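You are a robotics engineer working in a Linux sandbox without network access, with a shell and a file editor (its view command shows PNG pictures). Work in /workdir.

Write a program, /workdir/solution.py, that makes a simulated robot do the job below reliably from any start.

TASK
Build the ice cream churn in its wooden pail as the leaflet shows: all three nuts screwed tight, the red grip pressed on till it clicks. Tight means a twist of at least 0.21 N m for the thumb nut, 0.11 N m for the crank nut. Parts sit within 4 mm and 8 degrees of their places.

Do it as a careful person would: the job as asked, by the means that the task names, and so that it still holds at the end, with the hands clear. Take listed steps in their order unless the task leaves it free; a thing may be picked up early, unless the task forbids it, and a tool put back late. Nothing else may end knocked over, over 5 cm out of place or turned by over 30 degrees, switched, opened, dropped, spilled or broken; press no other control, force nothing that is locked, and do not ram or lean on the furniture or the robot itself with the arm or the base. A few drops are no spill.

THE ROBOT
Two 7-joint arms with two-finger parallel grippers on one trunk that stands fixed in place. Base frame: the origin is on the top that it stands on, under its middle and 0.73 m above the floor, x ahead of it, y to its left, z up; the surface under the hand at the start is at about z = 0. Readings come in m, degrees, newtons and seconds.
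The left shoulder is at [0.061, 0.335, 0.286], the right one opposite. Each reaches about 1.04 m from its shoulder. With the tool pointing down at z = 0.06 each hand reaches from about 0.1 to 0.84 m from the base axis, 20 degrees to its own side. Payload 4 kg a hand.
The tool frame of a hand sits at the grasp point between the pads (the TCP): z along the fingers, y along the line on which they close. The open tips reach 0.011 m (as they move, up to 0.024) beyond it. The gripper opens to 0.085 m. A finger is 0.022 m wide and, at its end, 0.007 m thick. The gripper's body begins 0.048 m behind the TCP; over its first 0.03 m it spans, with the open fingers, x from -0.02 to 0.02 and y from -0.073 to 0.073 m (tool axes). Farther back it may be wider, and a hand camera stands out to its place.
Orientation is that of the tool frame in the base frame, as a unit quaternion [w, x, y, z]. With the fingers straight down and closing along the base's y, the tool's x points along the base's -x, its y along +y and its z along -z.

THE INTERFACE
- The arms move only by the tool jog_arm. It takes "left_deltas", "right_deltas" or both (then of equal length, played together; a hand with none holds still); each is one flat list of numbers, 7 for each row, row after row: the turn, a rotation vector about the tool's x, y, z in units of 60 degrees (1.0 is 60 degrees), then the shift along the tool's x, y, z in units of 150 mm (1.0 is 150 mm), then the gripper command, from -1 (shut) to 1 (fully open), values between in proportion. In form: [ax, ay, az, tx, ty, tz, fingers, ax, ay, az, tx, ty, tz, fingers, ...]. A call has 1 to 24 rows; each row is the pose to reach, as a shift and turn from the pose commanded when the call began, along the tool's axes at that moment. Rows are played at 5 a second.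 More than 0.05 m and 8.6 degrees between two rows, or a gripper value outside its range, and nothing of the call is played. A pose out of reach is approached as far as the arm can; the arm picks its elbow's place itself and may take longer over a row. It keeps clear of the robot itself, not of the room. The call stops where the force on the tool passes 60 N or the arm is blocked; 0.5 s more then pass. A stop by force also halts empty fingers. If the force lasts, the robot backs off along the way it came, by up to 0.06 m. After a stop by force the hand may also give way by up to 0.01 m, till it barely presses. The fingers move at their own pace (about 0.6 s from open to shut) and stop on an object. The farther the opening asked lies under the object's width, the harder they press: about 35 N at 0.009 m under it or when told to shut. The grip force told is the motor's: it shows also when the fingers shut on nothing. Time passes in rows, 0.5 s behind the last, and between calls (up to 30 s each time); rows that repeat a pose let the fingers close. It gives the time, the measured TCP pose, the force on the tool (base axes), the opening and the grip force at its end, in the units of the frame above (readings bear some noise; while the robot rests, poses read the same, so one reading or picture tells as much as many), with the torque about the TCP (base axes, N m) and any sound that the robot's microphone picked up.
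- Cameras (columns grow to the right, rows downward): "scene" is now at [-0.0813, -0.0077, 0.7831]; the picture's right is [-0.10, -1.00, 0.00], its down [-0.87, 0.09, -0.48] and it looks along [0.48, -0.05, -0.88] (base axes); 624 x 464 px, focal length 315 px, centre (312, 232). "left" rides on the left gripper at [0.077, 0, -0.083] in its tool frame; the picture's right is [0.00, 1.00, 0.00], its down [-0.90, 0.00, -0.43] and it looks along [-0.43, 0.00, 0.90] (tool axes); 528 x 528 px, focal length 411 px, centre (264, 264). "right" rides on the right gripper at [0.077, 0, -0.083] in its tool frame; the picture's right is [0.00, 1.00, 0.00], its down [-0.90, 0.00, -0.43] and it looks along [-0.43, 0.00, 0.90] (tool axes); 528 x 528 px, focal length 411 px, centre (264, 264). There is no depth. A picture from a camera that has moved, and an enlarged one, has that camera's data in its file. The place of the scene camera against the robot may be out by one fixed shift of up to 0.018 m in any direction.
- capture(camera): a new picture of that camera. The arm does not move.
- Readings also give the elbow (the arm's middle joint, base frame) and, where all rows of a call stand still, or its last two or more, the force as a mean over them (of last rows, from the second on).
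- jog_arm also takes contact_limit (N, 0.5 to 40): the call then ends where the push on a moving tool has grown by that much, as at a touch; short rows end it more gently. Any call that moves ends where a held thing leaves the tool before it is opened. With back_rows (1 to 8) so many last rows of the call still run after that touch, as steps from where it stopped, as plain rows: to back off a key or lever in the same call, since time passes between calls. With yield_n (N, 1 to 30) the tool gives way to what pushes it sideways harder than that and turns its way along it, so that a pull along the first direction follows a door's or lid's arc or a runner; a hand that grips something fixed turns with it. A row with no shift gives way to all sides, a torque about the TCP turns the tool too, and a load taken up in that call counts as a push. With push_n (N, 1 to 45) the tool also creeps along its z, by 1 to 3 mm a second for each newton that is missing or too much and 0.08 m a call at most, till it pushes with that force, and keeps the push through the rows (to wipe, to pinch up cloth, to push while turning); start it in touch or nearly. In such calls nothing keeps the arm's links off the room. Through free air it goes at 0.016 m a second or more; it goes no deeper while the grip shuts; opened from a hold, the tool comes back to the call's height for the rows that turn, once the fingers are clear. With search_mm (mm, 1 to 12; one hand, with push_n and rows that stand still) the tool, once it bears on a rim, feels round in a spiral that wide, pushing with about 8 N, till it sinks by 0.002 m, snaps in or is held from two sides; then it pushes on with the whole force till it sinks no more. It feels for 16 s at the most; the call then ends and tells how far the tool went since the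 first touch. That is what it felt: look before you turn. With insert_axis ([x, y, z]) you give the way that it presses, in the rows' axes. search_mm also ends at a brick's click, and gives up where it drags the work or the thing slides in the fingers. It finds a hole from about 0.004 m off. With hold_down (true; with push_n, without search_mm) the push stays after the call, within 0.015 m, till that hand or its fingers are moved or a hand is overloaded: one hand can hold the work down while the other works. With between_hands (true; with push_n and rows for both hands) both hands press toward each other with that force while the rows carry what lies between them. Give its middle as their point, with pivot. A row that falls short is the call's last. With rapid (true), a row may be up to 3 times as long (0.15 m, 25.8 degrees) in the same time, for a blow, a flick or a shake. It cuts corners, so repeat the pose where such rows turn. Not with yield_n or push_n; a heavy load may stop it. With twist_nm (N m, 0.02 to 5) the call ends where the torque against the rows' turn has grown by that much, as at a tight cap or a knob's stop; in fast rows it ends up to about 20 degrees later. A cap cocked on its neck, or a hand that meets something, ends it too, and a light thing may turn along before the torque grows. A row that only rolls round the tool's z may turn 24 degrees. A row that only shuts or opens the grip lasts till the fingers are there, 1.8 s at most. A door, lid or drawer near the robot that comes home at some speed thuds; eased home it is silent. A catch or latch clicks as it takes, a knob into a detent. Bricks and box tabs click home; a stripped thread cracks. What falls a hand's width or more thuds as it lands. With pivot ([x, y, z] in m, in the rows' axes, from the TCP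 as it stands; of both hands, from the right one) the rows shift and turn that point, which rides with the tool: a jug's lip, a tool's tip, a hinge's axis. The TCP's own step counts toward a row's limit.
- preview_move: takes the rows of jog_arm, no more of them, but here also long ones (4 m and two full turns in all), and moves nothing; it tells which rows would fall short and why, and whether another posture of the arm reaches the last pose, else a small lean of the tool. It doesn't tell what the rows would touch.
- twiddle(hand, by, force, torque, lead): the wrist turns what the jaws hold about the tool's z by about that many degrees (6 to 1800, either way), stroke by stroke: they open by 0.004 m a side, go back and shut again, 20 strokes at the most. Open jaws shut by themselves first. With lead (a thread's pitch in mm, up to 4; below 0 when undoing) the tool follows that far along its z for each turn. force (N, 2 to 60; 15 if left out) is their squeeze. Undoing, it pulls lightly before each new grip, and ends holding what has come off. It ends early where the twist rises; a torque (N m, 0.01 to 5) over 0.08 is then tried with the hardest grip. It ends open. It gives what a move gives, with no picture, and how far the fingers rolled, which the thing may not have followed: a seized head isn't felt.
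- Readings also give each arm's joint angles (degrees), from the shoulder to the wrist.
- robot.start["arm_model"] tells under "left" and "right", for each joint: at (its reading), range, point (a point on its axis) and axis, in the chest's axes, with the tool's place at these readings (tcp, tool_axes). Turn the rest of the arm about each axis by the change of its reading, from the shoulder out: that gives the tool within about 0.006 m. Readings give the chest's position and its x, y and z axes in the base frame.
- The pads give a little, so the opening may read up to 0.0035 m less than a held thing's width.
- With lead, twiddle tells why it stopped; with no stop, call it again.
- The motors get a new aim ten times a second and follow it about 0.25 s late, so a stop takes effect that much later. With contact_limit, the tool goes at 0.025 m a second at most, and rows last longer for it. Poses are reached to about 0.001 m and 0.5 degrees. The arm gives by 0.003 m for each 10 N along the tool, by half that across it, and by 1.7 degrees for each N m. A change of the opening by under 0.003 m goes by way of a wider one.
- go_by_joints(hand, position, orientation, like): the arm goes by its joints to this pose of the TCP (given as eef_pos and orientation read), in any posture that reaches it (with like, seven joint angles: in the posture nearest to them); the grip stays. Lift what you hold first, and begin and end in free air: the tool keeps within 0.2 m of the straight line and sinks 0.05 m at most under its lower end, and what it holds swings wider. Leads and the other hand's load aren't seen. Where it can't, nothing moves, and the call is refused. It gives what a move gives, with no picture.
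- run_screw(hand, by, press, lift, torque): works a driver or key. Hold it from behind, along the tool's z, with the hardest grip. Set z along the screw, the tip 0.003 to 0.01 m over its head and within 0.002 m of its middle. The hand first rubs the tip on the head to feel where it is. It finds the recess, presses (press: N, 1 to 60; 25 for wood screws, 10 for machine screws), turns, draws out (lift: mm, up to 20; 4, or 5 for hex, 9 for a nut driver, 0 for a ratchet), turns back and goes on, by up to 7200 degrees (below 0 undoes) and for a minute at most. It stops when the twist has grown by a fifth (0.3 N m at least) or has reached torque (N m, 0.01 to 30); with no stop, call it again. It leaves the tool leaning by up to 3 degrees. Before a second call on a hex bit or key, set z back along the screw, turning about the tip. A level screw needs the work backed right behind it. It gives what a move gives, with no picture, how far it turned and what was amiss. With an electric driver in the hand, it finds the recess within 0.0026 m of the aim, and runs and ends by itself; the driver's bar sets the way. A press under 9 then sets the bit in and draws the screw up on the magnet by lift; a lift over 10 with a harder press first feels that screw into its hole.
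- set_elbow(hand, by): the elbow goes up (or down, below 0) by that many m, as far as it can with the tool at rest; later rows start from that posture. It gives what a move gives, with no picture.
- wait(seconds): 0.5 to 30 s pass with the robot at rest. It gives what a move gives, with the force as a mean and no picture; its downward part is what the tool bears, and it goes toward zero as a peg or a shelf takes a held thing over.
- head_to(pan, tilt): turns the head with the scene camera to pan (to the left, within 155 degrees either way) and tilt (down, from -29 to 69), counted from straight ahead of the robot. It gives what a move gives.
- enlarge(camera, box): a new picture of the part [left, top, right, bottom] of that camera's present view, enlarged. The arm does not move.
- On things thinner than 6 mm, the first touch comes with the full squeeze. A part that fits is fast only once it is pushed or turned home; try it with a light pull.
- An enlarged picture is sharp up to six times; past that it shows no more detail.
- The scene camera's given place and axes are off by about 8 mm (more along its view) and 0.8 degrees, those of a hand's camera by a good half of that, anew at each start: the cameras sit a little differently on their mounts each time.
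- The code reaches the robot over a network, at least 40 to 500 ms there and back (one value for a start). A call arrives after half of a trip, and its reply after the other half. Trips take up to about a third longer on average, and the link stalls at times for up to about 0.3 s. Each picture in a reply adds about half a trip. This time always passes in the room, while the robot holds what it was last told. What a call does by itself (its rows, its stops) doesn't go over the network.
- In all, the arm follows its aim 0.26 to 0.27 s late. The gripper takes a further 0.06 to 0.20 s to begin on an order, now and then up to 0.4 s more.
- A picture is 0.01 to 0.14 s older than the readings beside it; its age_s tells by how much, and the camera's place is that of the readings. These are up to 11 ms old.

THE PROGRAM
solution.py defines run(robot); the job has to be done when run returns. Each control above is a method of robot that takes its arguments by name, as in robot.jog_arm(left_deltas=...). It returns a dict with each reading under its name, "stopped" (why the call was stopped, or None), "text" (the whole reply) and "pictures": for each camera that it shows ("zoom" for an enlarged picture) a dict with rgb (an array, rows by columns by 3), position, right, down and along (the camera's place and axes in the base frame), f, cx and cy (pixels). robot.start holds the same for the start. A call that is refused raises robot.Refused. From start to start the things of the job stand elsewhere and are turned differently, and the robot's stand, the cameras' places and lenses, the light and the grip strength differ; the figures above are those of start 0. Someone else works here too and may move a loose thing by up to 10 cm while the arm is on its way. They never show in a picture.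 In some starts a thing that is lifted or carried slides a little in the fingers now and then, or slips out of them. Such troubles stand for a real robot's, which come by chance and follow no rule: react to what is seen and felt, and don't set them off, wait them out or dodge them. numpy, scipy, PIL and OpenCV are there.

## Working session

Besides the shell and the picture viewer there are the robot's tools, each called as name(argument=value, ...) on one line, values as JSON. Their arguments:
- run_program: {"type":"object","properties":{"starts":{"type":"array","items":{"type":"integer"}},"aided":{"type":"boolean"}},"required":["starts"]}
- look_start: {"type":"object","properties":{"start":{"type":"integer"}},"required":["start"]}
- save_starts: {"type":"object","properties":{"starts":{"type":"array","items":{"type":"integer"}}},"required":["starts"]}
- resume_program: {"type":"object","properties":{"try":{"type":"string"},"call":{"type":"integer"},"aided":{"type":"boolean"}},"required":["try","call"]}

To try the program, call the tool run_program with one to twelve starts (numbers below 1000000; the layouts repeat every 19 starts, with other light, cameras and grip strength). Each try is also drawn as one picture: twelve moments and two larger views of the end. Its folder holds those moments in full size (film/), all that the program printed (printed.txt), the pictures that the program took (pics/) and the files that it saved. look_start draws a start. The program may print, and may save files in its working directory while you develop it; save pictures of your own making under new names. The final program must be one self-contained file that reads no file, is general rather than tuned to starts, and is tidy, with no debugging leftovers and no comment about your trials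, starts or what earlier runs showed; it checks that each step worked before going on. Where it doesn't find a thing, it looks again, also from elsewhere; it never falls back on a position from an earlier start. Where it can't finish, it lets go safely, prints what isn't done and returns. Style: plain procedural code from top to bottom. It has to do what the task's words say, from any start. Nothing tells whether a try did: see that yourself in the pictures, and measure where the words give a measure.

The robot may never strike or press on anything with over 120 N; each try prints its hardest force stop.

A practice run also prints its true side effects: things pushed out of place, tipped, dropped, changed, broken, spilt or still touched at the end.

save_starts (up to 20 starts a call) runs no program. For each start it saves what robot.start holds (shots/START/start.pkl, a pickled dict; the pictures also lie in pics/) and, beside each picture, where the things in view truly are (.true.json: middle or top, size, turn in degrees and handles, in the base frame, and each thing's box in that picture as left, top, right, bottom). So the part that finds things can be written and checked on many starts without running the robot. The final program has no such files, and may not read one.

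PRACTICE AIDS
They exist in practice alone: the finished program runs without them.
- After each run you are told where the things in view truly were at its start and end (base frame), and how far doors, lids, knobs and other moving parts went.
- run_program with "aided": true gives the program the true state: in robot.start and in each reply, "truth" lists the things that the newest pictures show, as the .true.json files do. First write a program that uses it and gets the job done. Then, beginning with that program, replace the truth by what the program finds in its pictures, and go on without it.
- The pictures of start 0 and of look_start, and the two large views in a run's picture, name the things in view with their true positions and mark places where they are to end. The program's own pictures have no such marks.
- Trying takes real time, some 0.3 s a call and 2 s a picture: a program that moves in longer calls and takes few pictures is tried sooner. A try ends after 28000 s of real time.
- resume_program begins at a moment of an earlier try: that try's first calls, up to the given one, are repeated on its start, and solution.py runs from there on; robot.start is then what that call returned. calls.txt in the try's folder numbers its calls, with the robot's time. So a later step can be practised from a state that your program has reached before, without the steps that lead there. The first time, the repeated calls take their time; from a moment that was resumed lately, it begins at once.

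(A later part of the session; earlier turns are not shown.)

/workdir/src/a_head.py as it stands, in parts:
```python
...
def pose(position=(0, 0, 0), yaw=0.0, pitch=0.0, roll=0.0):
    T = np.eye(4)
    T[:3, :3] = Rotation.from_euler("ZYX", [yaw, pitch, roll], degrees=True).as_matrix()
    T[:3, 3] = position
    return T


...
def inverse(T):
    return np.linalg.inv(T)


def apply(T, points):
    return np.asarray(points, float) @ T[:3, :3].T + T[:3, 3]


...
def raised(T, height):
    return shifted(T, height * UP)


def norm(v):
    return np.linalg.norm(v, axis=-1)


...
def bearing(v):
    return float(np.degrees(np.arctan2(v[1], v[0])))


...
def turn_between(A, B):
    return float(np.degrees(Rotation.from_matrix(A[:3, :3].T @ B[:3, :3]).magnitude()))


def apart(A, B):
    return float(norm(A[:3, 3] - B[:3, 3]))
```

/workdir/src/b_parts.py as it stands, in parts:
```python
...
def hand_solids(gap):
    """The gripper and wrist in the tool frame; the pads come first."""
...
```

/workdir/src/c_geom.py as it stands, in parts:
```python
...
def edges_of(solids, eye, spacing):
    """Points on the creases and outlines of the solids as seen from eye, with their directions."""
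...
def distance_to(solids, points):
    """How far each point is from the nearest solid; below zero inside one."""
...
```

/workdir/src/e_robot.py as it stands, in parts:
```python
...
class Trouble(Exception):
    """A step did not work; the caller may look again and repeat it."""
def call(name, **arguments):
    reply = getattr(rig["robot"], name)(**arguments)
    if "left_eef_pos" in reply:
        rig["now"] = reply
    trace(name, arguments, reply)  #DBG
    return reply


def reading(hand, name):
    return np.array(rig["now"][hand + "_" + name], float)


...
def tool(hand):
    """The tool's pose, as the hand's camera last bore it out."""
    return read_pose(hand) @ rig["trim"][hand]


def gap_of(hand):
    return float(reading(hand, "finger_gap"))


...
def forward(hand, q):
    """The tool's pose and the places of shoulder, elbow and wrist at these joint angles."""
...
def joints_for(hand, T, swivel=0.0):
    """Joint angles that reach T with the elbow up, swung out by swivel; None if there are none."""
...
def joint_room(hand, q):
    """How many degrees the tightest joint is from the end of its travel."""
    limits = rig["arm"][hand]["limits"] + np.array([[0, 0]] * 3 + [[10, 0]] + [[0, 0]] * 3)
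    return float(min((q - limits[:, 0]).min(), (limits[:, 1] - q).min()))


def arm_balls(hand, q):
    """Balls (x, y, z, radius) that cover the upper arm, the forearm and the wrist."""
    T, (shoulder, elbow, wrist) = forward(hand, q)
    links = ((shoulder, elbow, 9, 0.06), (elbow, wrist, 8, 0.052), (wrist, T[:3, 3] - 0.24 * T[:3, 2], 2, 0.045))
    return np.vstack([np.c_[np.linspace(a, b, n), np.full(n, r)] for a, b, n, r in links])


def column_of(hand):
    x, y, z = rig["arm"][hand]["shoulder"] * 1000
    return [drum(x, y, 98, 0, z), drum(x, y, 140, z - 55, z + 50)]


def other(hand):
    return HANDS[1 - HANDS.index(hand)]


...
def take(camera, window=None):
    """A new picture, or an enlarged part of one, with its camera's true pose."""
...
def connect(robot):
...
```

```bash
cd /workdir
cat > src/f_move.py <<'EOF'
# ---------------------------------------------------------------- keeping clear of things


def skin_of(solids, spacing=0.004):
    """Points along all edges of the solids, with further rings up the round ones."""
    whole = [dict(s, show="tbsh" if s.get("bore") else "tbs") for s in solids if s["z1"] > s["z0"]]
    rings = [dict(s, z1=z, show="t") for s in whole if s["kind"] == "drum" for z in np.arange(s["z0"], s["z1"], 0.012)[1:]]
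    return edges_of(whole + rings, np.array([9.0, 0, 0]), spacing)[0]


def new_thing(kind, T, state="loose"):
    solids = SHAPES[kind]
    skin = skin_of(solids, 0.004 if state != "fixed" else 0.03)
    middle = (skin.min(0) + skin.max(0)) / 2
    return dict(kind=kind, T=T, state=state, solids=solids, skin=skin, middle=middle, size=norm(skin - middle).max())


def things(kind=None, state=None):
    return [t for t in world["things"] if kind in (None, t["kind"]) and state in (None, t["state"])]


def middle_of(thing):
    return apply(thing["T"], thing["middle"])


def standing(*but):
    """All things that no hand carries, but for those named."""
    return [t for t in world["things"] if t["state"] != "held" and not any(t is b for b in but)]


def hand_shape(gap):
    key = round(gap, 3)
    if key not in rig.setdefault("shapes", {}):
        solids = hand_solids(key)
        rig["shapes"][key] = solids, np.vstack([skin_of(solids[:4], 0.005), skin_of(solids[4:], 0.014)])
    return rig["shapes"][key]


def room_of(solids, skin, T, others, limit):
    """How far a shape at T stays from the other things and from clutter, up to limit."""
    points = apply(T, skin)
    low, high = points.min(0) - limit, points.max(0) + limit
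    room, near = limit, [world["clutter"]]
    for thing in others:
        middle = middle_of(thing)
        if norm(np.clip(middle, low, high) - middle) < thing["size"]:
            close = points[norm(points - middle) < thing["size"] + limit]
            if len(close):
                room = min(room, distance_to(thing["solids"], apply(inverse(thing["T"]), close)).min())
                near.append(apply(thing["T"], thing["skin"]))
    near = np.vstack(near)
    near = near[((near > low) & (near < high)).all(1)]
    return min(room, distance_to(solids, apply(inverse(T), near)).min()) if len(near) else room


def hand_room(T, gap, others, limit=0.02):
    solids, skin = hand_shape(gap)
    return min(room_of(solids, skin, T, others, limit), apply(T, skin)[:, 2].min() + 0.004)


def arm_room(hand, q, gap):
    """How far the arm and its hand stay from the rest of the robot, and the arm from all things."""
    balls, T = arm_balls(hand, q), forward(hand, q)[0]
    skin = apply(T, hand_shape(gap)[1][::3])
    whole = np.vstack([balls, np.c_[skin, np.zeros(len(skin))]])
    q_other = reading(other(hand), "joint angles")
    far_hand = apply(forward(other(hand), q_other)[0], [(0, 0, -0.03), (0.02, 0, -0.09), (0.02, 0, -0.16)])
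    rest = np.vstack([POLE, arm_balls(other(hand), q_other), np.c_[far_hand, (0.06, 0.085, 0.07)]])
    rooms = [(norm(whole[:, None, :3] - rest[:, :3]) - whole[:, 3:] - rest[:, 3]).min(),
             (distance_to(TRUNK + column_of(other(hand)), whole[:, :3]) - whole[:, 3]).min(),
             distance_to(column_of(hand), skin).min(),
             (norm(skin[:, None] - balls[:7, :3]) - balls[:7, 3]).min()]
    rooms += [(distance_to(t["solids"], apply(inverse(t["T"]), balls[2:, :3])) - balls[2:, 3]).min()
              for t in standing() if t["size"] > 0.06]
    return min(rooms)


def posture_for(hand, poses, gap):
    """The easiest swivel of the elbow with which the arm takes all these poses, and its cost; or None."""
    for swivel in (0, -25, 25, -50, 50):
        qs = [joints_for(hand, T, swivel) for T in poses]
        if any(q is None for q in qs):
            return None
        slack = min(joint_room(hand, q) for q in qs)
        if slack > 3 and np.ptp(qs, axis=0).max() < 120:
            room = min(arm_room(hand, q, gap) for q in qs)
            if room > 0.008:
                return swivel, abs(swivel) / 25 + max(0, 15 - slack) / 6 + max(0, 0.04 - room) * 40
    return None


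# ---------------------------------------------------------------- going from place to place

FOLDED = (0.28, 0.48)
PARKING = {"right": (-110, -80, -50), "left": (20, 0, -20, -40, -60)}


def sweep_is_clear(hand, a, b):
    """Whether arm, hand and load stay clear while the joints run evenly from a to b."""
    held, others = rig["held"][hand], standing()
    gap = max(gap_of(hand), rig["gap"][hand])
    steps = np.linspace(a, b, 2 + int(np.abs(b - a)[:6].max() / 3 + abs(b - a)[6] / 20))
    least = None
    for q in steps:
        T = forward(hand, q)[0]
        rooms = [arm_room(hand, q, gap) + 0.012, hand_room(T, gap, others)]
        if held:
            at = T @ held["in_hand"]
            load = apply(at, held["skin"][::3])
            rooms += [room_of(held["solids"], held["skin"], at, others, 0.02), load[:, 2].min(),
                      distance_to(TRUNK + column_of("left") + column_of("right"), load).min()]
        least = np.minimum(rooms, 0.017) - 0.002 if least is None else least
        if (np.array(rooms) < least).any():
            return False
    return True


def folded_pose(hand, direction, radius=FOLDED[0], height=FOLDED[1], roll=0.0):
    x, y, _ = rig["arm"][hand]["shoulder"]
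    T = pose((x, y, height), direction) @ pose((radius, 0, 0))
    return T @ pose(yaw=180 + roll) @ POINTING_DOWN


def route_to(hand, T, swivel):
    """Joint angles to pass through on a clear way to T: direct, over the top, or drawn in."""
    here, goal = reading(hand, "joint angles"), joints_for(hand, T, swivel)
    if goal is None:
        return None
    start, shoulder = tool(hand), rig["arm"][hand]["shoulder"]
    routes = [[]]
    for more in (0.0, 0.06, 0.14):
        top = max(start[2, 3], T[2, 3]) + more
        a, b = joints_for(hand, raised(start, top - start[2, 3])), joints_for(hand, raised(T, top - T[2, 3]), swivel)
        routes += [[a], [b], [a, b]]
    for height in (0.4, FOLDED[1]):
        a, b = (joints_for(hand, folded_pose(hand, bearing(P[:3, 3] - shoulder), height=height)) for P in (start, T))
        a[6], b[6] = here[6], goal[6]
        routes += [[(a + b) / 2], [a, b]]
    for route in routes:
        if all(q is not None and joint_room(hand, q) > 1 for q in route):
            stops = [here] + route + [goal]
            if all(sweep_is_clear(hand, a, b) for a, b in zip(stops, stops[1:])):
                return stops
    return None


def go_by_joints(hand, T, q):
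    x, y, z, w = Rotation.from_matrix(T[:3, :3]).as_quat()
    try:
        return call("go_by_joints", hand=hand, position=T[:3, 3].tolist(), orientation=[w, x, y, z], like=q.tolist())
    except rig["robot"].Refused as refusal:
        raise Trouble(f"the {hand} arm cannot go there: {refusal}")


def travel(hand, T, swivel=0):
    """Takes the hand through free air to T and leaves the arm in its usual posture."""
    stops = route_to(hand, T, swivel)
    if stops is None:
        raise Trouble(f"no clear way for the {hand} hand")
    for a, b in zip(stops, stops[1:]):
        legs = np.linspace(a, b, 2 + int(np.abs(b - a)[:6].max() / 75))
        for a, b in zip(legs, legs[1:]):
            way = [forward(hand, q)[0] for q in np.linspace(a, b, 400)]
            marks = [tool(hand)]
            for P in way[5:-1]:
                if apart(P, marks[-1]) > 0.04 or turn_between(P, marks[-1]) > 7.3:
                    marks.append(P)
            if np.abs(a - b)[[2, 4]].max() < 30 and not TEST.get("slow"):
                reply = jog(hand, marks[1:] + way[-1:])
            say("leg", hand, a.round(), b.round(), reading(hand, "joint angles").round())  #DBG
            if np.abs(reading(hand, "joint angles") - b).max() > 20 or apart(tool(hand), way[-1]) > 0.004:
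                reply = go_by_joints(hand, way[-1], b)
            if reply["stopped"]:
                raise Trouble(f"the {hand} arm was stopped on its way: {reply['stopped']}")


EOF
cat > src/y_debug.py <<'EOF'
import pickle, time  #DBG
TEST = {}  #DBG
np.set_printoptions(precision=4, suppress=True, linewidth=200)  #DBG
def say(*a): print(f"[{rig.get('n', 0)} {rig['now']['time']:.0f}s]", *a, flush=True)  #DBG
def trace(name, arguments, reply):  #DBG
    rig['n'] = rig.get('n', 0) + 1  #DBG
    extra = [l for l in reply['text'].split('\n') if not l.startswith(('left_', 'right_', 'chest', 'head pan', 'time:', 'taken', 'left joints', 'right joints')) and 'cx and cy' not in l]  #DBG
    if extra or reply['stopped']: say('   <', name, {k: v for k, v in arguments.items() if 'deltas' not in k and k not in ('like', 'orientation', 'position')}, ' | '.join(extra)[:400])  #DBG
def keep_view(view):  #DBG
    view['n'] = rig['n']  #DBG
    with open(f"v{rig['n']:04d}.pkl", 'wb') as f: pickle.dump(dict(view, cache={}, rgb=cv2.imencode('.jpg', view['rgb'], [1, 97])[1] if TEST.get('jpg', 1) else view['rgb'], now={k: v for k, v in rig['now'].items() if k != 'pictures'}), f)  #DBG
EOF
cat > dev/build.py <<'EOF'
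"""build.py [extra.py] : debug build (extra replaces z_run); build.py final : stripped build"""
import sys,glob
arg=sys.argv[1] if len(sys.argv)>1 else None
fs=sorted(glob.glob('/workdir/src/*.py'))
txt=''.join(open(f).read() for f in fs)
if arg=='final':
    txt='\n'.join(l for l in txt.split('\n') if not l.rstrip().endswith('#DBG')).rstrip()+'\n'
elif arg: txt+='\n\n'+open(arg).read()
open('/workdir/solution.py','w').write(txt)
compile(txt,'solution.py','exec'); print(len(txt.split('\n')),'lines')
EOF
cat > dev/x1.py <<'EOF'
def run(robot):
    connect(robot); world.update(things=[],clutter=np.zeros((0,3))); TEST['jpg']=0
    t0=time.time()
    for hand in HANDS:
        T=tool(hand)
        jog(hand,[raised(T,max(0,0.40-T[2,3]))])
    for hand,d in (('left',None),('right',-110)):
        T=tool(hand); q=reading(hand,'joint angles')
        d=bearing(T[:3,3]-rig['arm'][hand]['shoulder']) if d is None else d
        travel(hand,folded_pose(hand,d,roll=0))
    say('folded',time.time()-t0)
    for pan in (15,-45):
        call('head_to',pan=pan,tilt=55); take('scene')
    say('done',time.time()-t0, time.strftime('%X'))
EOF
python3 dev/build.py dev/x1.py; df -h /workdir | tail -1
```

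```text
766 lines
/dev/vda        252G  1.6G   80G   2% /
```

run_program(starts=[0,1,2,3,4,5,6,7,8,9])

```text
start 0: the program ran to its end; ended at 34 s after 14 calls; force stops 0; side effects: none; picture: runs/008_start0/film.png
truly, at the start (base frame, m): churn pail middle [0.301, -0.159, 0.089], turned -87.0 degrees; freezer pack middle [0.499, -0.086, 0.048], turned 105.0 degrees; freezer pack middle [0.466, -0.243, 0.048], turned 166.0 degrees; freezer pack middle [0.439, -0.367, 0.048], turned 48.0 degrees; freezer pack middle [0.53, 0.14, 0.048], turned -9.0 degrees; freezer pack middle [0.468, -0.177, 0.048], turned -88.0 degrees; freezer pack middle [0.427, -0.127, 0.048], turned -92.0 degrees; scraper slat middle [0.438, 0.211, 0.054], turned 7.0 degrees; scraper slat middle [0.442, 0.171, 0.054], turned 7.0 degrees; churn can middle [0.13, 0.025, 0.054], turned 176.0 degrees; churn dasher middle [0.437, 0.04, 0.093], turned -89.0 degrees; can lid middle [0.563, -0.494, 0.014], turned -139.0 degrees; churn bridge middle [0.35, -0.31, 0.008], turned 0.0 degrees; bearing bush middle [0.242, 0.203, 0.01], turned 159.0 degrees; churn crank middle [0.141, -0.371, 0.023], turned -84.0 degrees; thumb nut middle [0.275, 0.076, 0.009], turned 98.0 degrees
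truly, at the end (base frame, m): churn pail middle [0.301, -0.159, 0.089], turned -87.0 degrees; freezer pack middle [0.499, -0.086, 0.048], turned 105.0 degrees; freezer pack middle [0.466, -0.243, 0.048], turned 166.0 degrees; freezer pack middle [0.439, -0.367, 0.048], turned 48.0 degrees; freezer pack middle [0.53, 0.14, 0.048], turned -9.0 degrees; freezer pack middle [0.468, -0.177, 0.048], turned -88.0 degrees; freezer pack middle [0.427, -0.127, 0.048], turned -92.0 degrees; scraper slat middle [0.438, 0.211, 0.054], turned 7.0 degrees; scraper slat middle [0.442, 0.171, 0.054], turned 7.0 degrees; churn can middle [0.13, 0.025, 0.054], turned 176.0 degrees; churn dasher middle [0.437, 0.04, 0.093], turned -89.0 degrees; can lid middle [0.563, -0.494, 0.014], turned -139.0 degrees; churn bridge middle [0.35, -0.31, 0.008], turned 0.0 degrees; bearing bush middle [0.242, 0.203, 0.01], turned 159.0 degrees; churn crank middle [0.141, -0.371, 0.023], turned -84.0 degrees; thumb nut middle [0.275, 0.076, 0.009], turned 98.0 degrees
[2 2s] leg left [ 12.  22. -30.  65.  11.  96. 140.] [ 31.  -3.   0.  78.  -0. 105.   0.] [ 12.  22. -30.  65.  11.  96. 140.]
[4 14s] leg right [123. -28.  74.  89.  27.  98. 134.] [ 65. -21.  56.  86.  20. 100. 100.] [ 69. -26.  54.  87.  24. 102.  96.]
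[5 16s] leg right [ 65. -21.  56.  86.  20. 100. 100.] [  6. -15.  37.  83.  13. 102.  67.] [ 32. -25.  44.  85.  24. 107.  51.]
[7 21s] leg right [  6. -15.  37.  83.  13. 102.  67.] [-52.  -9.  19.  80.   7. 104.  33.] [-17. -15.  40.  82.  15. 105.  22.]
[9 27s] leg right [-52.  -9.  19.  80.   7. 104.  33.] [-110.   -3.   -0.   78.    0.  105.    0.] [-68.  -5.  37.  79.   3. 106.  -4.]
[10 29s] folded 23.019779920578003
[14 33s] done 28.491430521011353 03:31:07

start 1: the program ran to its end; ended at 26 s after 10 calls; force stops 0; side effects: none; picture: runs/008_start1/film.png
truly, at the start (base frame, m): churn pail middle [0.336, -0.101, 0.089], turned -90.0 degrees; freezer pack middle [0.483, -0.026, 0.048], turned -94.0 degrees; freezer pack middle [0.475, -0.079, 0.048], turned -173.0 degrees; freezer pack middle [0.479, 0.043, 0.048], turned 42.0 degrees; freezer pack middle [0.494, -0.155, 0.048], turned -140.0 degrees; freezer pack middle [0.502, -0.43, 0.048], turned 136.0 degrees; freezer pack middle [0.49, -0.228, 0.048], turned -69.0 degrees; scraper slat middle [0.37, 0.283, 0.054], turned -22.0 degrees; scraper slat middle [0.355, 0.246, 0.054], turned -22.0 degrees; churn can middle [0.28, 0.132, 0.054], turned -160.0 degrees; churn dasher middle [0.515, 0.197, 0.093], turned -44.0 degrees; can lid middle [0.309, -0.384, 0.014], turned -96.0 degrees; churn bridge middle [0.335, -0.26, 0.008], turned 3.0 degrees; bearing bush middle [0.412, 0.091, 0.01], turned 124.0 degrees; churn crank middle [0.187, -0.355, 0.023], turned -47.0 degrees; thumb nut middle [0.165, 0.016, 0.009], turned -171.0 degrees
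truly, at the end (base frame, m): churn pail middle [0.336, -0.101, 0.089], turned -90.0 degrees; freezer pack middle [0.483, -0.026, 0.048], turned -94.0 degrees; freezer pack middle [0.475, -0.079, 0.048], turned -173.0 degrees; freezer pack middle [0.479, 0.043, 0.048], turned 42.0 degrees; freezer pack middle [0.494, -0.155, 0.048], turned -140.0 degrees; freezer pack middle [0.502, -0.43, 0.048], turned 136.0 degrees; freezer pack middle [0.49, -0.228, 0.048], turned -69.0 degrees; scraper slat middle [0.37, 0.283, 0.054], turned -22.0 degrees; scraper slat middle [0.355, 0.246, 0.054], turned -22.0 degrees; churn can middle [0.28, 0.132, 0.054], turned -160.0 degrees; churn dasher middle [0.515, 0.197, 0.093], turned -44.0 degrees; can lid middle [0.309, -0.384, 0.014], turned -96.0 degrees; churn bridge middle [0.335, -0.26, 0.008], turned 3.0 degrees; bearing bush middle [0.412, 0.091, 0.01], turned 124.0 degrees; churn crank middle [0.187, -0.355, 0.023], turned -47.0 degrees; thumb nut middle [0.165, 0.016, 0.009], turned -171.0 degrees
[2 3s] leg left [-17.  21. -62.  74.  19.  95. 138.] [ 24.  -3.   0.  78.  -0. 105.   0.] [-17.  21. -62.  74.  19.  95. 138.]
[4 15s] leg right [ -9.  17. -47.  74.  13.  93. 144.] [-60.   7. -24.  76.   6.  99.  72.] [-45.   7.  -6.  76.   4.  99.  75.]
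[5 20s] leg right [-60.   7. -24.  76.   6.  99.  72.] [-110.   -3.   -0.   78.    0.  105.    0.] [-76.  -5.  31.  78.   2. 106.  -3.]
[6 22s] folded 16.735646963119507
[10 26s] done 21.14506220817566 03:30:45

start 2: the program ran to its end; ended at 19 s after 11 calls; force stops 0; side effects: none; picture: runs/008_start2/film.png
truly, at the start (base frame, m): churn pail middle [0.268, -0.297, 0.089], turned -170.0 degrees; freezer pack middle [0.37, 0.099, 0.048], turned -47.0 degrees; freezer pack middle [0.468, -0.2, 0.048], turned -11.0 degrees; freezer pack middle [0.476, -0.313, 0.048], turned 25.0 degrees; freezer pack middle [0.429, -0.443, 0.048], turned -81.0 degrees; freezer pack middle [0.5, -0.002, 0.048], turned -101.0 degrees; freezer pack middle [0.494, -0.468, 0.048], turned -56.0 degrees; scraper slat middle [0.41, 0.027, 0.054], turned -10.0 degrees; scraper slat middle [0.403, -0.013, 0.054], turned -10.0 degrees; churn can middle [0.289, -0.042, 0.054], turned 15.0 degrees; churn dasher middle [0.469, -0.122, 0.093], turned -88.0 degrees; can lid middle [0.326, -0.624, 0.014], turned -58.0 degrees; churn bridge middle [0.334, -0.507, 0.008], turned -1.0 degrees; bearing bush middle [0.612, 0.065, 0.01], turned -123.0 degrees; thumb nut middle [0.299, 0.064, 0.009], turned 138.0 degrees; thumb nut middle [0.173, 0.102, 0.009], turned 62.0 degrees
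truly, at the end (base frame, m): churn pail middle [0.268, -0.297, 0.089], turned -170.0 degrees; freezer pack middle [0.37, 0.099, 0.048], turned -47.0 degrees; freezer pack middle [0.468, -0.2, 0.048], turned -11.0 degrees; freezer pack middle [0.476, -0.313, 0.048], turned 25.0 degrees; freezer pack middle [0.429, -0.443, 0.048], turned -81.0 degrees; freezer pack middle [0.5, -0.002, 0.048], turned -101.0 degrees; freezer pack middle [0.494, -0.468, 0.048], turned -56.0 degrees; scraper slat middle [0.41, 0.027, 0.054], turned -10.0 degrees; scraper slat middle [0.403, -0.013, 0.054], turned -10.0 degrees; churn can middle [0.289, -0.042, 0.054], turned 15.0 degrees; churn dasher middle [0.469, -0.122, 0.093], turned -88.0 degrees; can lid middle [0.326, -0.624, 0.014], turned -58.0 degrees; churn bridge middle [0.334, -0.507, 0.008], turned -1.0 degrees; bearing bush middle [0.612, 0.065, 0.01], turned -123.0 degrees; churn crank middle [0.116, -0.484, 0.023], turned 139.0 degrees; thumb nut middle [0.299, 0.064, 0.009], turned 138.0 degrees
[3 6s] leg left [ 46.  34.   8.  42.  -4. 104. 140.] [ 43.  -3.   0.  78.  -0. 105.   0.] [ 61.  -4.  16.  78.   1. 105.  -2.]
[4 9s] leg right [  -1.   18.   40.   71.  -12.   95. -141.] [-56.   8.  20.  74.  -6. 100. -71.] [-35.   8.  45.  75.  -9. 101. -67.]
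[6 13s] leg right [-56.   8.  20.  74.  -6. 100. -71.] [-110.   -3.   -0.   78.    0.  105.    0.] [-76.  -5.  31.  79.   2. 105.  -3.]
[7 16s] folded 9.996619939804077
[11 19s] done 13.81633448600769 03:30:22

start 3: the program ran to its end; ended at 23 s after 9 calls; force stops 0; side effects: none; picture: runs/008_start3/film.png
truly, at the start (base frame, m): churn pail middle [0.346, -0.109, 0.089], turned -88.0 degrees; freezer pack middle [0.378, 0.111, 0.048], turned -152.0 degrees; freezer pack middle [0.465, -0.369, 0.048], turned 9.0 degrees; freezer pack middle [0.152, -0.024, 0.048], turned -102.0 degrees; freezer pack middle [0.511, -0.017, 0.048], turned -80.0 degrees; freezer pack middle [0.496, -0.132, 0.048], turned -70.0 degrees; freezer pack middle [0.543, -0.366, 0.048], turned 0.0 degrees; scraper slat middle [0.397, 0.211, 0.054], turned 0.0 degrees; scraper slat middle [0.397, 0.171, 0.054], turned 0.0 degrees; churn can middle [0.239, 0.115, 0.054], turned -128.0 degrees; churn dasher middle [0.476, 0.079, 0.093], turned -78.0 degrees; can lid middle [0.248, -0.424, 0.014], turned 91.0 degrees; churn bridge middle [0.399, -0.28, 0.008], turned -3.0 degrees; bearing bush middle [0.52, 0.223, 0.01], turned -64.0 degrees; thumb nut middle [0.44, 0.277, 0.009], turned 98.0 degrees; thumb nut middle [0.108, 0.141, 0.009], turned 98.0 degrees
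truly, at the end (base frame, m): churn pail middle [0.346, -0.109, 0.089], turned -88.0 degrees; freezer pack middle [0.378, 0.111, 0.048], turned -152.0 degrees; freezer pack middle [0.465, -0.369, 0.048], turned 9.0 degrees; freezer pack middle [0.152, -0.024, 0.048], turned -102.0 degrees; freezer pack middle [0.511, -0.017, 0.048], turned -80.0 degrees; freezer pack middle [0.496, -0.132, 0.048], turned -70.0 degrees; freezer pack middle [0.543, -0.366, 0.048], turned 0.0 degrees; scraper slat middle [0.397, 0.211, 0.054], turned 0.0 degrees; scraper slat middle [0.397, 0.171, 0.054], turned 0.0 degrees; churn can middle [0.239, 0.115, 0.054], turned -128.0 degrees; churn dasher middle [0.476, 0.079, 0.093], turned -78.0 degrees; can lid middle [0.248, -0.424, 0.014], turned 91.0 degrees; churn bridge middle [0.399, -0.28, 0.008], turned -3.0 degrees; bearing bush middle [0.52, 0.223, 0.01], turned -64.0 degrees; churn crank middle [0.13, -0.403, 0.023], turned -90.0 degrees; thumb nut middle [0.44, 0.277, 0.009], turned 98.0 degrees
[2 2s] leg left [-17.  21. -62.  74.  19.  95. 138.] [ 24.  -3.   0.  78.  -0. 105.   0.] [-17.  21. -62.  74.  19.  95. 138.]
[3 10s] leg right [-34.  32. -82.  71.  33. 101. 142.] [-72.  15. -41.  74.  16. 103.  71.] [-34.  32. -82.  71.  33. 101. 142.]
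[4 14s] leg right [-72.  15. -41.  74.  16. 103.  71.] [-110.   -3.   -0.   78.    0.  105.    0.] [-70.  16. -39.  73.  17. 104.  71.]
[5 19s] folded 11.295573711395264
[9 22s] done 16.00012445449829 03:30:24

start 4: the program ran to its end; ended at 22 s after 10 calls; force stops 0; side effects: none; picture: runs/008_start4/film.png
truly, at the start (base frame, m): churn pail middle [0.189, -0.055, 0.089], turned 8.0 degrees; freezer pack middle [0.347, -0.044, 0.048], turned 108.0 degrees; freezer pack middle [0.405, 0.019, 0.048], turned -122.0 degrees; freezer pack middle [0.361, -0.128, 0.048], turned 5.0 degrees; freezer pack middle [0.424, -0.14, 0.048], turned 122.0 degrees; freezer pack middle [0.464, -0.029, 0.048], turned -69.0 degrees; freezer pack middle [0.559, 0.242, 0.048], turned 20.0 degrees; scraper slat middle [0.397, 0.289, 0.054], turned -22.0 degrees; scraper slat middle [0.382, 0.252, 0.054], turned -22.0 degrees; churn can middle [0.22, 0.138, 0.054], turned 91.0 degrees; churn dasher middle [0.41, 0.141, 0.093], turned -70.0 degrees; can lid middle [0.338, -0.347, 0.014], turned -73.0 degrees; churn bridge middle [0.284, -0.217, 0.008], turned -1.0 degrees; bearing bush middle [0.147, 0.365, 0.01], turned 176.0 degrees; thumb nut middle [0.313, 0.146, 0.009], turned 179.0 degrees; thumb nut middle [0.005, 0.107, 0.009], turned -6.0 degrees
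truly, at the end (base frame, m): churn pail middle [0.189, -0.055, 0.089], turned 8.0 degrees; freezer pack middle [0.347, -0.044, 0.048], turned 108.0 degrees; freezer pack middle [0.405, 0.019, 0.048], turned -122.0 degrees; freezer pack middle [0.361, -0.128, 0.048], turned 5.0 degrees; freezer pack middle [0.424, -0.14, 0.048], turned 122.0 degrees; freezer pack middle [0.464, -0.029, 0.048], turned -69.0 degrees; freezer pack middle [0.559, 0.242, 0.048], turned 20.0 degrees; scraper slat middle [0.397, 0.289, 0.054], turned -22.0 degrees; scraper slat middle [0.382, 0.252, 0.054], turned -22.0 degrees; churn can middle [0.22, 0.138, 0.054], turned 91.0 degrees; churn dasher middle [0.41, 0.141, 0.093], turned -70.0 degrees; can lid middle [0.338, -0.347, 0.014], turned -73.0 degrees; churn bridge middle [0.284, -0.217, 0.008], turned -1.0 degrees; churn crank middle [0.157, -0.427, 0.023], turned -66.0 degrees; thumb nut middle [0.313, 0.146, 0.009], turned 179.0 degrees; thumb nut middle [0.005, 0.107, 0.009], turned -6.0 degrees
[3 7s] leg left [ 22.  10. -19.  79.   3.  92. 139.] [ 37.  -3.   0.  78.  -0. 105.   0.] [ 24.  -3. -12.  78.  -1. 105.   1.]
[4 12s] leg right [-20.  18. -60.  77.  16.  93. 143.] [-65.   7. -30.  77.   8.  99.  71.] [-54.   7. -17.  77.   6.  99.  74.]
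[5 16s] leg right [-65.   7. -30.  77.   8.  99.  71.] [-110.   -3.   -0.   78.    0.  105.    0.] [-86.  -4.  23.  78.   2. 106.  -1.]
[6 18s] folded 11.440242528915405
[10 22s] done 15.75902271270752 03:30:24

start 5: the program ran to its end; ended at 22 s after 11 calls; force stops 0; side effects: none; picture: runs/008_start5/film.png
truly, at the start (base frame, m): churn pail middle [0.28, -0.3, 0.089], turned -90.0 degrees; freezer pack middle [0.429, -0.301, 0.048], turned 159.0 degrees; freezer pack middle [0.456, -0.403, 0.048], turned 179.0 degrees; freezer pack middle [0.503, -0.58, 0.048], turned -114.0 degrees; freezer pack middle [0.356, -0.127, 0.048], turned 67.0 degrees; freezer pack middle [0.432, -0.575, 0.048], turned -168.0 degrees; freezer pack middle [0.147, -0.324, 0.048], turned -34.0 degrees; scraper slat middle [0.347, 0.055, 0.054], turned 5.0 degrees; scraper slat middle [0.35, 0.015, 0.054], turned 5.0 degrees; churn can middle [0.197, -0.069, 0.054], turned -171.0 degrees; churn dasher middle [0.491, 0.038, 0.093], turned 127.0 degrees; can lid middle [0.308, -0.609, 0.014], turned -9.0 degrees; churn bridge middle [0.357, -0.466, 0.008], turned -7.0 degrees; bearing bush middle [0.419, -0.11, 0.01], turned 158.0 degrees; thumb nut middle [0.303, -0.102, 0.009], turned -102.0 degrees; thumb nut middle [0.176, 0.023, 0.009], turned 106.0 degrees
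truly, at the end (base frame, m): churn pail middle [0.28, -0.3, 0.089], turned -90.0 degrees; freezer pack middle [0.429, -0.301, 0.048], turned 159.0 degrees; freezer pack middle [0.456, -0.403, 0.048], turned 179.0 degrees; freezer pack middle [0.503, -0.58, 0.048], turned -114.0 degrees; freezer pack middle [0.356, -0.127, 0.048], turned 67.0 degrees; freezer pack middle [0.432, -0.575, 0.048], turned -168.0 degrees; freezer pack middle [0.147, -0.324, 0.048], turned -34.0 degrees; scraper slat middle [0.347, 0.055, 0.054], turned 5.0 degrees; scraper slat middle [0.35, 0.015, 0.054], turned 5.0 degrees; churn can middle [0.197, -0.069, 0.054], turned -171.0 degrees; churn dasher middle [0.491, 0.038, 0.093], turned 127.0 degrees; can lid middle [0.308, -0.609, 0.014], turned -9.0 degrees; churn bridge middle [0.357, -0.466, 0.008], turned -7.0 degrees; bearing bush middle [0.419, -0.11, 0.01], turned 158.0 degrees; churn crank middle [0.133, -0.477, 0.023], turned -113.0 degrees; thumb nut middle [0.303, -0.102, 0.009], turned -102.0 degrees
[3 6s] leg left [ 40.  35.  -7.  41.   4. 104. 135.] [ 43.  -3.   0.  78.  -0. 105.   0.] [ 49.  -4.   6.  78.   0. 105.  -0.]
[4 10s] leg right [   0.   21.   42.   68.  -14.   96. -142.] [-55.   9.  21.  73.  -7. 101. -71.] [-36.   9.  46.  74. -10. 101. -66.]
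[6 14s] leg right [-55.   9.  21.  73.  -7. 101. -71.] [-110.   -3.   -0.   78.    0.  105.    0.] [-71.  -5.  35.  79.   3. 105.  -4.]
[7 17s] folded 10.90110158920288
[11 21s] done 15.673924207687378 03:30:24

start 6: the program ran to its end; ended at 21 s after 11 calls; force stops 0; side effects: none; picture: runs/008_start6/film.png
truly, at the start (base frame, m): churn pail middle [0.33, -0.3, 0.089], turned -90.0 degrees; freezer pack middle [0.515, -0.13, 0.048], turned 93.0 degrees; freezer pack middle [0.465, -0.403, 0.048], turned -158.0 degrees; freezer pack middle [0.288, -0.559, 0.048], turned 28.0 degrees; freezer pack middle [0.491, -0.212, 0.048], turned -87.0 degrees; freezer pack middle [0.484, -0.279, 0.048], turned -82.0 degrees; freezer pack middle [0.448, -0.183, 0.048], turned -79.0 degrees; scraper slat middle [0.424, 0.032, 0.054], turned 13.0 degrees; scraper slat middle [0.433, -0.006, 0.054], turned 13.0 degrees; churn can middle [0.305, -0.08, 0.054], turned 151.0 degrees; churn dasher middle [0.574, 0.004, 0.093], turned -56.0 degrees; can lid middle [0.479, -0.613, 0.014], turned 54.0 degrees; churn bridge middle [0.302, -0.462, 0.008], turned -7.0 degrees; bearing bush middle [0.131, -0.037, 0.01], turned -112.0 degrees; churn crank middle [0.163, -0.325, 0.023], turned -141.0 degrees; thumb nut middle [0.408, -0.089, 0.009], turned 145.0 degrees
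truly, at the end (base frame, m): churn pail middle [0.33, -0.3, 0.089], turned -90.0 degrees; freezer pack middle [0.515, -0.13, 0.048], turned 93.0 degrees; freezer pack middle [0.465, -0.403, 0.048], turned -158.0 degrees; freezer pack middle [0.288, -0.559, 0.048], turned 28.0 degrees; freezer pack middle [0.491, -0.212, 0.048], turned -87.0 degrees; freezer pack middle [0.484, -0.279, 0.048], turned -82.0 degrees; freezer pack middle [0.448, -0.183, 0.048], turned -79.0 degrees; scraper slat middle [0.424, 0.032, 0.054], turned 13.0 degrees; scraper slat middle [0.433, -0.006, 0.054], turned 13.0 degrees; churn can middle [0.305, -0.08, 0.054], turned 151.0 degrees; churn dasher middle [0.574, 0.004, 0.093], turned -56.0 degrees; can lid middle [0.479, -0.613, 0.014], turned 54.0 degrees; churn bridge middle [0.302, -0.462, 0.008], turned -7.0 degrees; bearing bush middle [0.131, -0.037, 0.01], turned -112.0 degrees; churn crank middle [0.163, -0.325, 0.023], turned -141.0 degrees; thumb nut middle [0.408, -0.089, 0.009], turned 145.0 degrees
[3 7s] leg left [ 36.  30.  -8.  50.   4. 100. 138.] [ 40.  -3.   0.  78.  -0. 105.   0.] [ 44.  -3.   4.  78.   0. 105.  -0.]
[4 9s] leg right [  10.   19.   48.   72.  -14.   95. -144.] [-50.   8.  24.  75.  -7. 100. -72.] [-28.   8.  52.  77. -10. 101. -67.]
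[6 14s] leg right [-50.   8.  24.  75.  -7. 100. -72.] [-110.   -3.   -0.   78.    0.  105.    0.] [-71.  -5.  35.  78.   3. 106.  -3.]
[7 16s] folded 12.685951232910156
[11 21s] done 17.958576917648315 03:30:40

start 7: the program ran to its end; ended at 18 s after 10 calls; force stops 0; side effects: none; picture: runs/008_start7/film.png
truly, at the start (base frame, m): churn pail middle [0.23, -0.4, 0.089], turned -90.0 degrees; freezer pack middle [0.395, -0.412, 0.048], turned -30.0 degrees; freezer pack middle [0.059, -0.434, 0.048], turned 165.0 degrees; freezer pack middle [0.264, -0.683, 0.048], turned -53.0 degrees; freezer pack middle [0.372, -0.347, 0.048], turned -89.0 degrees; freezer pack middle [0.267, -0.186, 0.048], turned -101.0 degrees; freezer pack middle [0.364, -0.488, 0.048], turned -95.0 degrees; scraper slat middle [0.263, -0.051, 0.054], turned 8.0 degrees; scraper slat middle [0.269, -0.091, 0.054], turned 8.0 degrees; churn can middle [0.085, -0.193, 0.054], turned 169.0 degrees; churn dasher middle [0.366, -0.212, 0.093], turned -95.0 degrees; can lid middle [0.074, -0.614, 0.014], turned 59.0 degrees; churn bridge middle [0.31, -0.566, 0.008], turned 9.0 degrees; bearing bush middle [0.37, -0.079, 0.01], turned -108.0 degrees; thumb nut middle [-0.013, -0.189, 0.009], turned 106.0 degrees; thumb nut middle [0.013, -0.099, 0.009], turned 168.0 degrees
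truly, at the end (base frame, m): churn pail middle [0.23, -0.4, 0.089], turned -90.0 degrees; freezer pack middle [0.395, -0.412, 0.048], turned -30.0 degrees; freezer pack middle [0.059, -0.434, 0.048], turned 165.0 degrees; freezer pack middle [0.264, -0.683, 0.048], turned -53.0 degrees; freezer pack middle [0.372, -0.347, 0.048], turned -89.0 degrees; freezer pack middle [0.267, -0.186, 0.048], turned -101.0 degrees; freezer pack middle [0.364, -0.488, 0.048], turned -95.0 degrees; scraper slat middle [0.263, -0.051, 0.054], turned 8.0 degrees; scraper slat middle [0.269, -0.091, 0.054], turned 8.0 degrees; churn can middle [0.085, -0.193, 0.054], turned 169.0 degrees; churn dasher middle [0.366, -0.212, 0.093], turned -95.0 degrees; can lid middle [0.074, -0.614, 0.014], turned 59.0 degrees; churn bridge middle [0.31, -0.566, 0.008], turned 9.0 degrees; bearing bush middle [0.37, -0.079, 0.01], turned -108.0 degrees; thumb nut middle [-0.013, -0.189, 0.009], turned 106.0 degrees; thumb nut middle [0.013, -0.099, 0.009], turned 168.0 degrees
[3 7s] leg left [ 48.  42.   5.  28.  -3. 110. 134.] [ 47.  -3.   0.  78.  -0. 105.  -0.] [ 65.  -4.  16.  78.   1. 106.  -1.]
[4 9s] leg right [  -0.    6.   33.   84.   -3.   91. -147.] [-55.   1.  16.  81.  -2.  98. -74.] [-53.   1.  18.  81.  -2.  98. -74.]
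[5 11s] leg right [-55.   1.  16.  81.  -2.  98. -74.] [-110.   -3.   -0.   78.    0.  105.    0.] [-68.  -5.  38.  78.   3. 106.  -3.]
[6 13s] folded 10.584599494934082
[10 17s] done 15.46222186088562 03:30:54

start 8: the program ran to its end; ended at 21 s after 10 calls; force stops 0; side effects: none; picture: runs/008_start8/film.png
truly, at the start (base frame, m): churn pail middle [0.341, -0.41, 0.089], turned -91.0 degrees; freezer pack middle [0.303, -0.033, 0.048], turned 108.0 degrees; freezer pack middle [0.481, -0.455, 0.048], turned -105.0 degrees; freezer pack middle [0.216, -0.437, 0.048], turned -92.0 degrees; freezer pack middle [0.498, -0.059, 0.048], turned -49.0 degrees; freezer pack middle [0.485, -0.356, 0.048], turned 96.0 degrees; scraper slat middle [0.392, -0.097, 0.054], turned 24.0 degrees; scraper slat middle [0.408, -0.133, 0.054], turned 24.0 degrees; churn can middle [0.286, -0.18, 0.054], turned 170.0 degrees; churn dasher middle [0.44, -0.225, 0.093], turned -92.0 degrees; can lid middle [0.498, -0.74, 0.014], turned 49.0 degrees; churn bridge middle [0.178, -0.647, 0.008], turned 175.0 degrees; bearing bush middle [0.145, -0.05, 0.01], turned -168.0 degrees; churn crank middle [0.164, -0.745, 0.023], turned -100.0 degrees; thumb nut middle [0.128, -0.229, 0.009], turned -133.0 degrees; thumb nut middle [0.62, -0.114, 0.009], turned 69.0 degrees
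truly, at the end (base frame, m): churn pail middle [0.341, -0.41, 0.089], turned -91.0 degrees; freezer pack middle [0.303, -0.033, 0.048], turned 108.0 degrees; freezer pack middle [0.481, -0.455, 0.048], turned -105.0 degrees; freezer pack middle [0.216, -0.437, 0.048], turned -92.0 degrees; freezer pack middle [0.498, -0.059, 0.048], turned -49.0 degrees; freezer pack middle [0.156, -0.478, 0.048], turned 12.0 degrees; freezer pack middle [0.485, -0.356, 0.048], turned 96.0 degrees; scraper slat middle [0.392, -0.097, 0.054], turned 24.0 degrees; scraper slat middle [0.408, -0.133, 0.054], turned 24.0 degrees; churn can middle [0.286, -0.18, 0.054], turned 170.0 degrees; churn dasher middle [0.44, -0.225, 0.093], turned -92.0 degrees; can lid middle [0.498, -0.74, 0.014], turned 49.0 degrees; churn bridge middle [0.178, -0.647, 0.008], turned 175.0 degrees; bearing bush middle [0.145, -0.05, 0.01], turned -168.0 degrees; churn crank middle [0.164, -0.745, 0.023], turned -100.0 degrees; thumb nut middle [0.128, -0.229, 0.009], turned -133.0 degrees
[3 7s] leg left [ 32.  31. -18.  48.  10. 101. 134.] [ 40.  -3.   0.  78.  -0. 105.   0.] [ 37.  -3.  -2.  77.  -0. 106.   0.]
[4 10s] leg right [ -16.   21.   29.   65.  -10.   96. -138.] [-63.   9.  14.  72.  -5. 101. -69.] [-47.   8.  34.  73.  -8. 101. -66.]
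[5 12s] leg right [-63.   9.  14.  72.  -5. 101. -69.] [-110.   -3.   -0.   78.    0.  105.    0.] [-61.  -6.  43.  78.   4. 106.  -4.]
[6 15s] folded 10.865179300308228
[10 20s] done 16.863604307174683 03:30:38

start 9: the program ran to its end; ended at 21 s after 11 calls; force stops 0; side effects: none; picture: runs/008_start9/film.png
truly, at the start (base frame, m): churn pail middle [0.333, -0.206, 0.089], turned -88.0 degrees; freezer pack middle [0.488, -0.118, 0.048], turned -124.0 degrees; freezer pack middle [0.502, 0.064, 0.048], turned -136.0 degrees; freezer pack middle [0.198, -0.267, 0.048], turned 49.0 degrees; freezer pack middle [0.488, -0.205, 0.048], turned -51.0 degrees; freezer pack middle [0.626, -0.392, 0.048], turned -152.0 degrees; freezer pack middle [0.605, -0.482, 0.048], turned -32.0 degrees; scraper slat middle [0.431, 0.148, 0.054], turned -4.0 degrees; scraper slat middle [0.428, 0.108, 0.054], turned -4.0 degrees; churn can middle [0.342, -0.004, 0.054], turned -85.0 degrees; churn dasher middle [0.465, -0.025, 0.093], turned -90.0 degrees; can lid middle [0.437, -0.53, 0.014], turned -176.0 degrees; churn bridge middle [0.288, -0.382, 0.008], turned -2.0 degrees; bearing bush middle [0.279, 0.103, 0.01], turned -101.0 degrees; churn crank middle [0.258, -0.536, 0.023], turned -99.0 degrees; thumb nut middle [0.183, 0.064, 0.009], turned -84.0 degrees
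truly, at the end (base frame, m): churn pail middle [0.333, -0.206, 0.089], turned -88.0 degrees; freezer pack middle [0.488, -0.118, 0.048], turned -124.0 degrees; freezer pack middle [0.502, 0.064, 0.048], turned -136.0 degrees; freezer pack middle [0.198, -0.267, 0.048], turned 49.0 degrees; freezer pack middle [0.488, -0.205, 0.048], turned -51.0 degrees; freezer pack middle [0.626, -0.392, 0.048], turned -152.0 degrees; freezer pack middle [0.605, -0.482, 0.048], turned -32.0 degrees; scraper slat middle [0.431, 0.148, 0.054], turned -4.0 degrees; scraper slat middle [0.428, 0.108, 0.054], turned -4.0 degrees; churn can middle [0.342, -0.004, 0.054], turned -85.0 degrees; churn dasher middle [0.465, -0.025, 0.093], turned -90.0 degrees; can lid middle [0.437, -0.53, 0.014], turned -176.0 degrees; churn bridge middle [0.288, -0.382, 0.008], turned -2.0 degrees; bearing bush middle [0.279, 0.103, 0.01], turned -101.0 degrees; churn crank middle [0.258, -0.536, 0.023], turned -99.0 degrees; thumb nut middle [0.183, 0.064, 0.009], turned -84.0 degrees
[3 8s] leg left [ 25.  39. -17.  34.  11. 107. 145.] [ 31.  -3.   0.  78.  -0. 105.  -0.] [ 31.  -3.   0.  78.   0. 105.   0.]
[4 11s] leg right [   5.   32.   50.   54.  -24.  103. -145.] [-53.  14.  25.  66. -12. 104. -72.] [-38.  15.  48.  67. -17. 106. -66.]
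[6 15s] leg right [-53.  14.  25.  66. -12. 104. -72.] [-110.   -3.   -0.   78.    0.  105.    0.] [-70.  -5.  36.  78.   3. 106.  -3.]
[7 18s] folded 13.406415224075317
[11 21s] done 17.813332319259644 03:30:42
```

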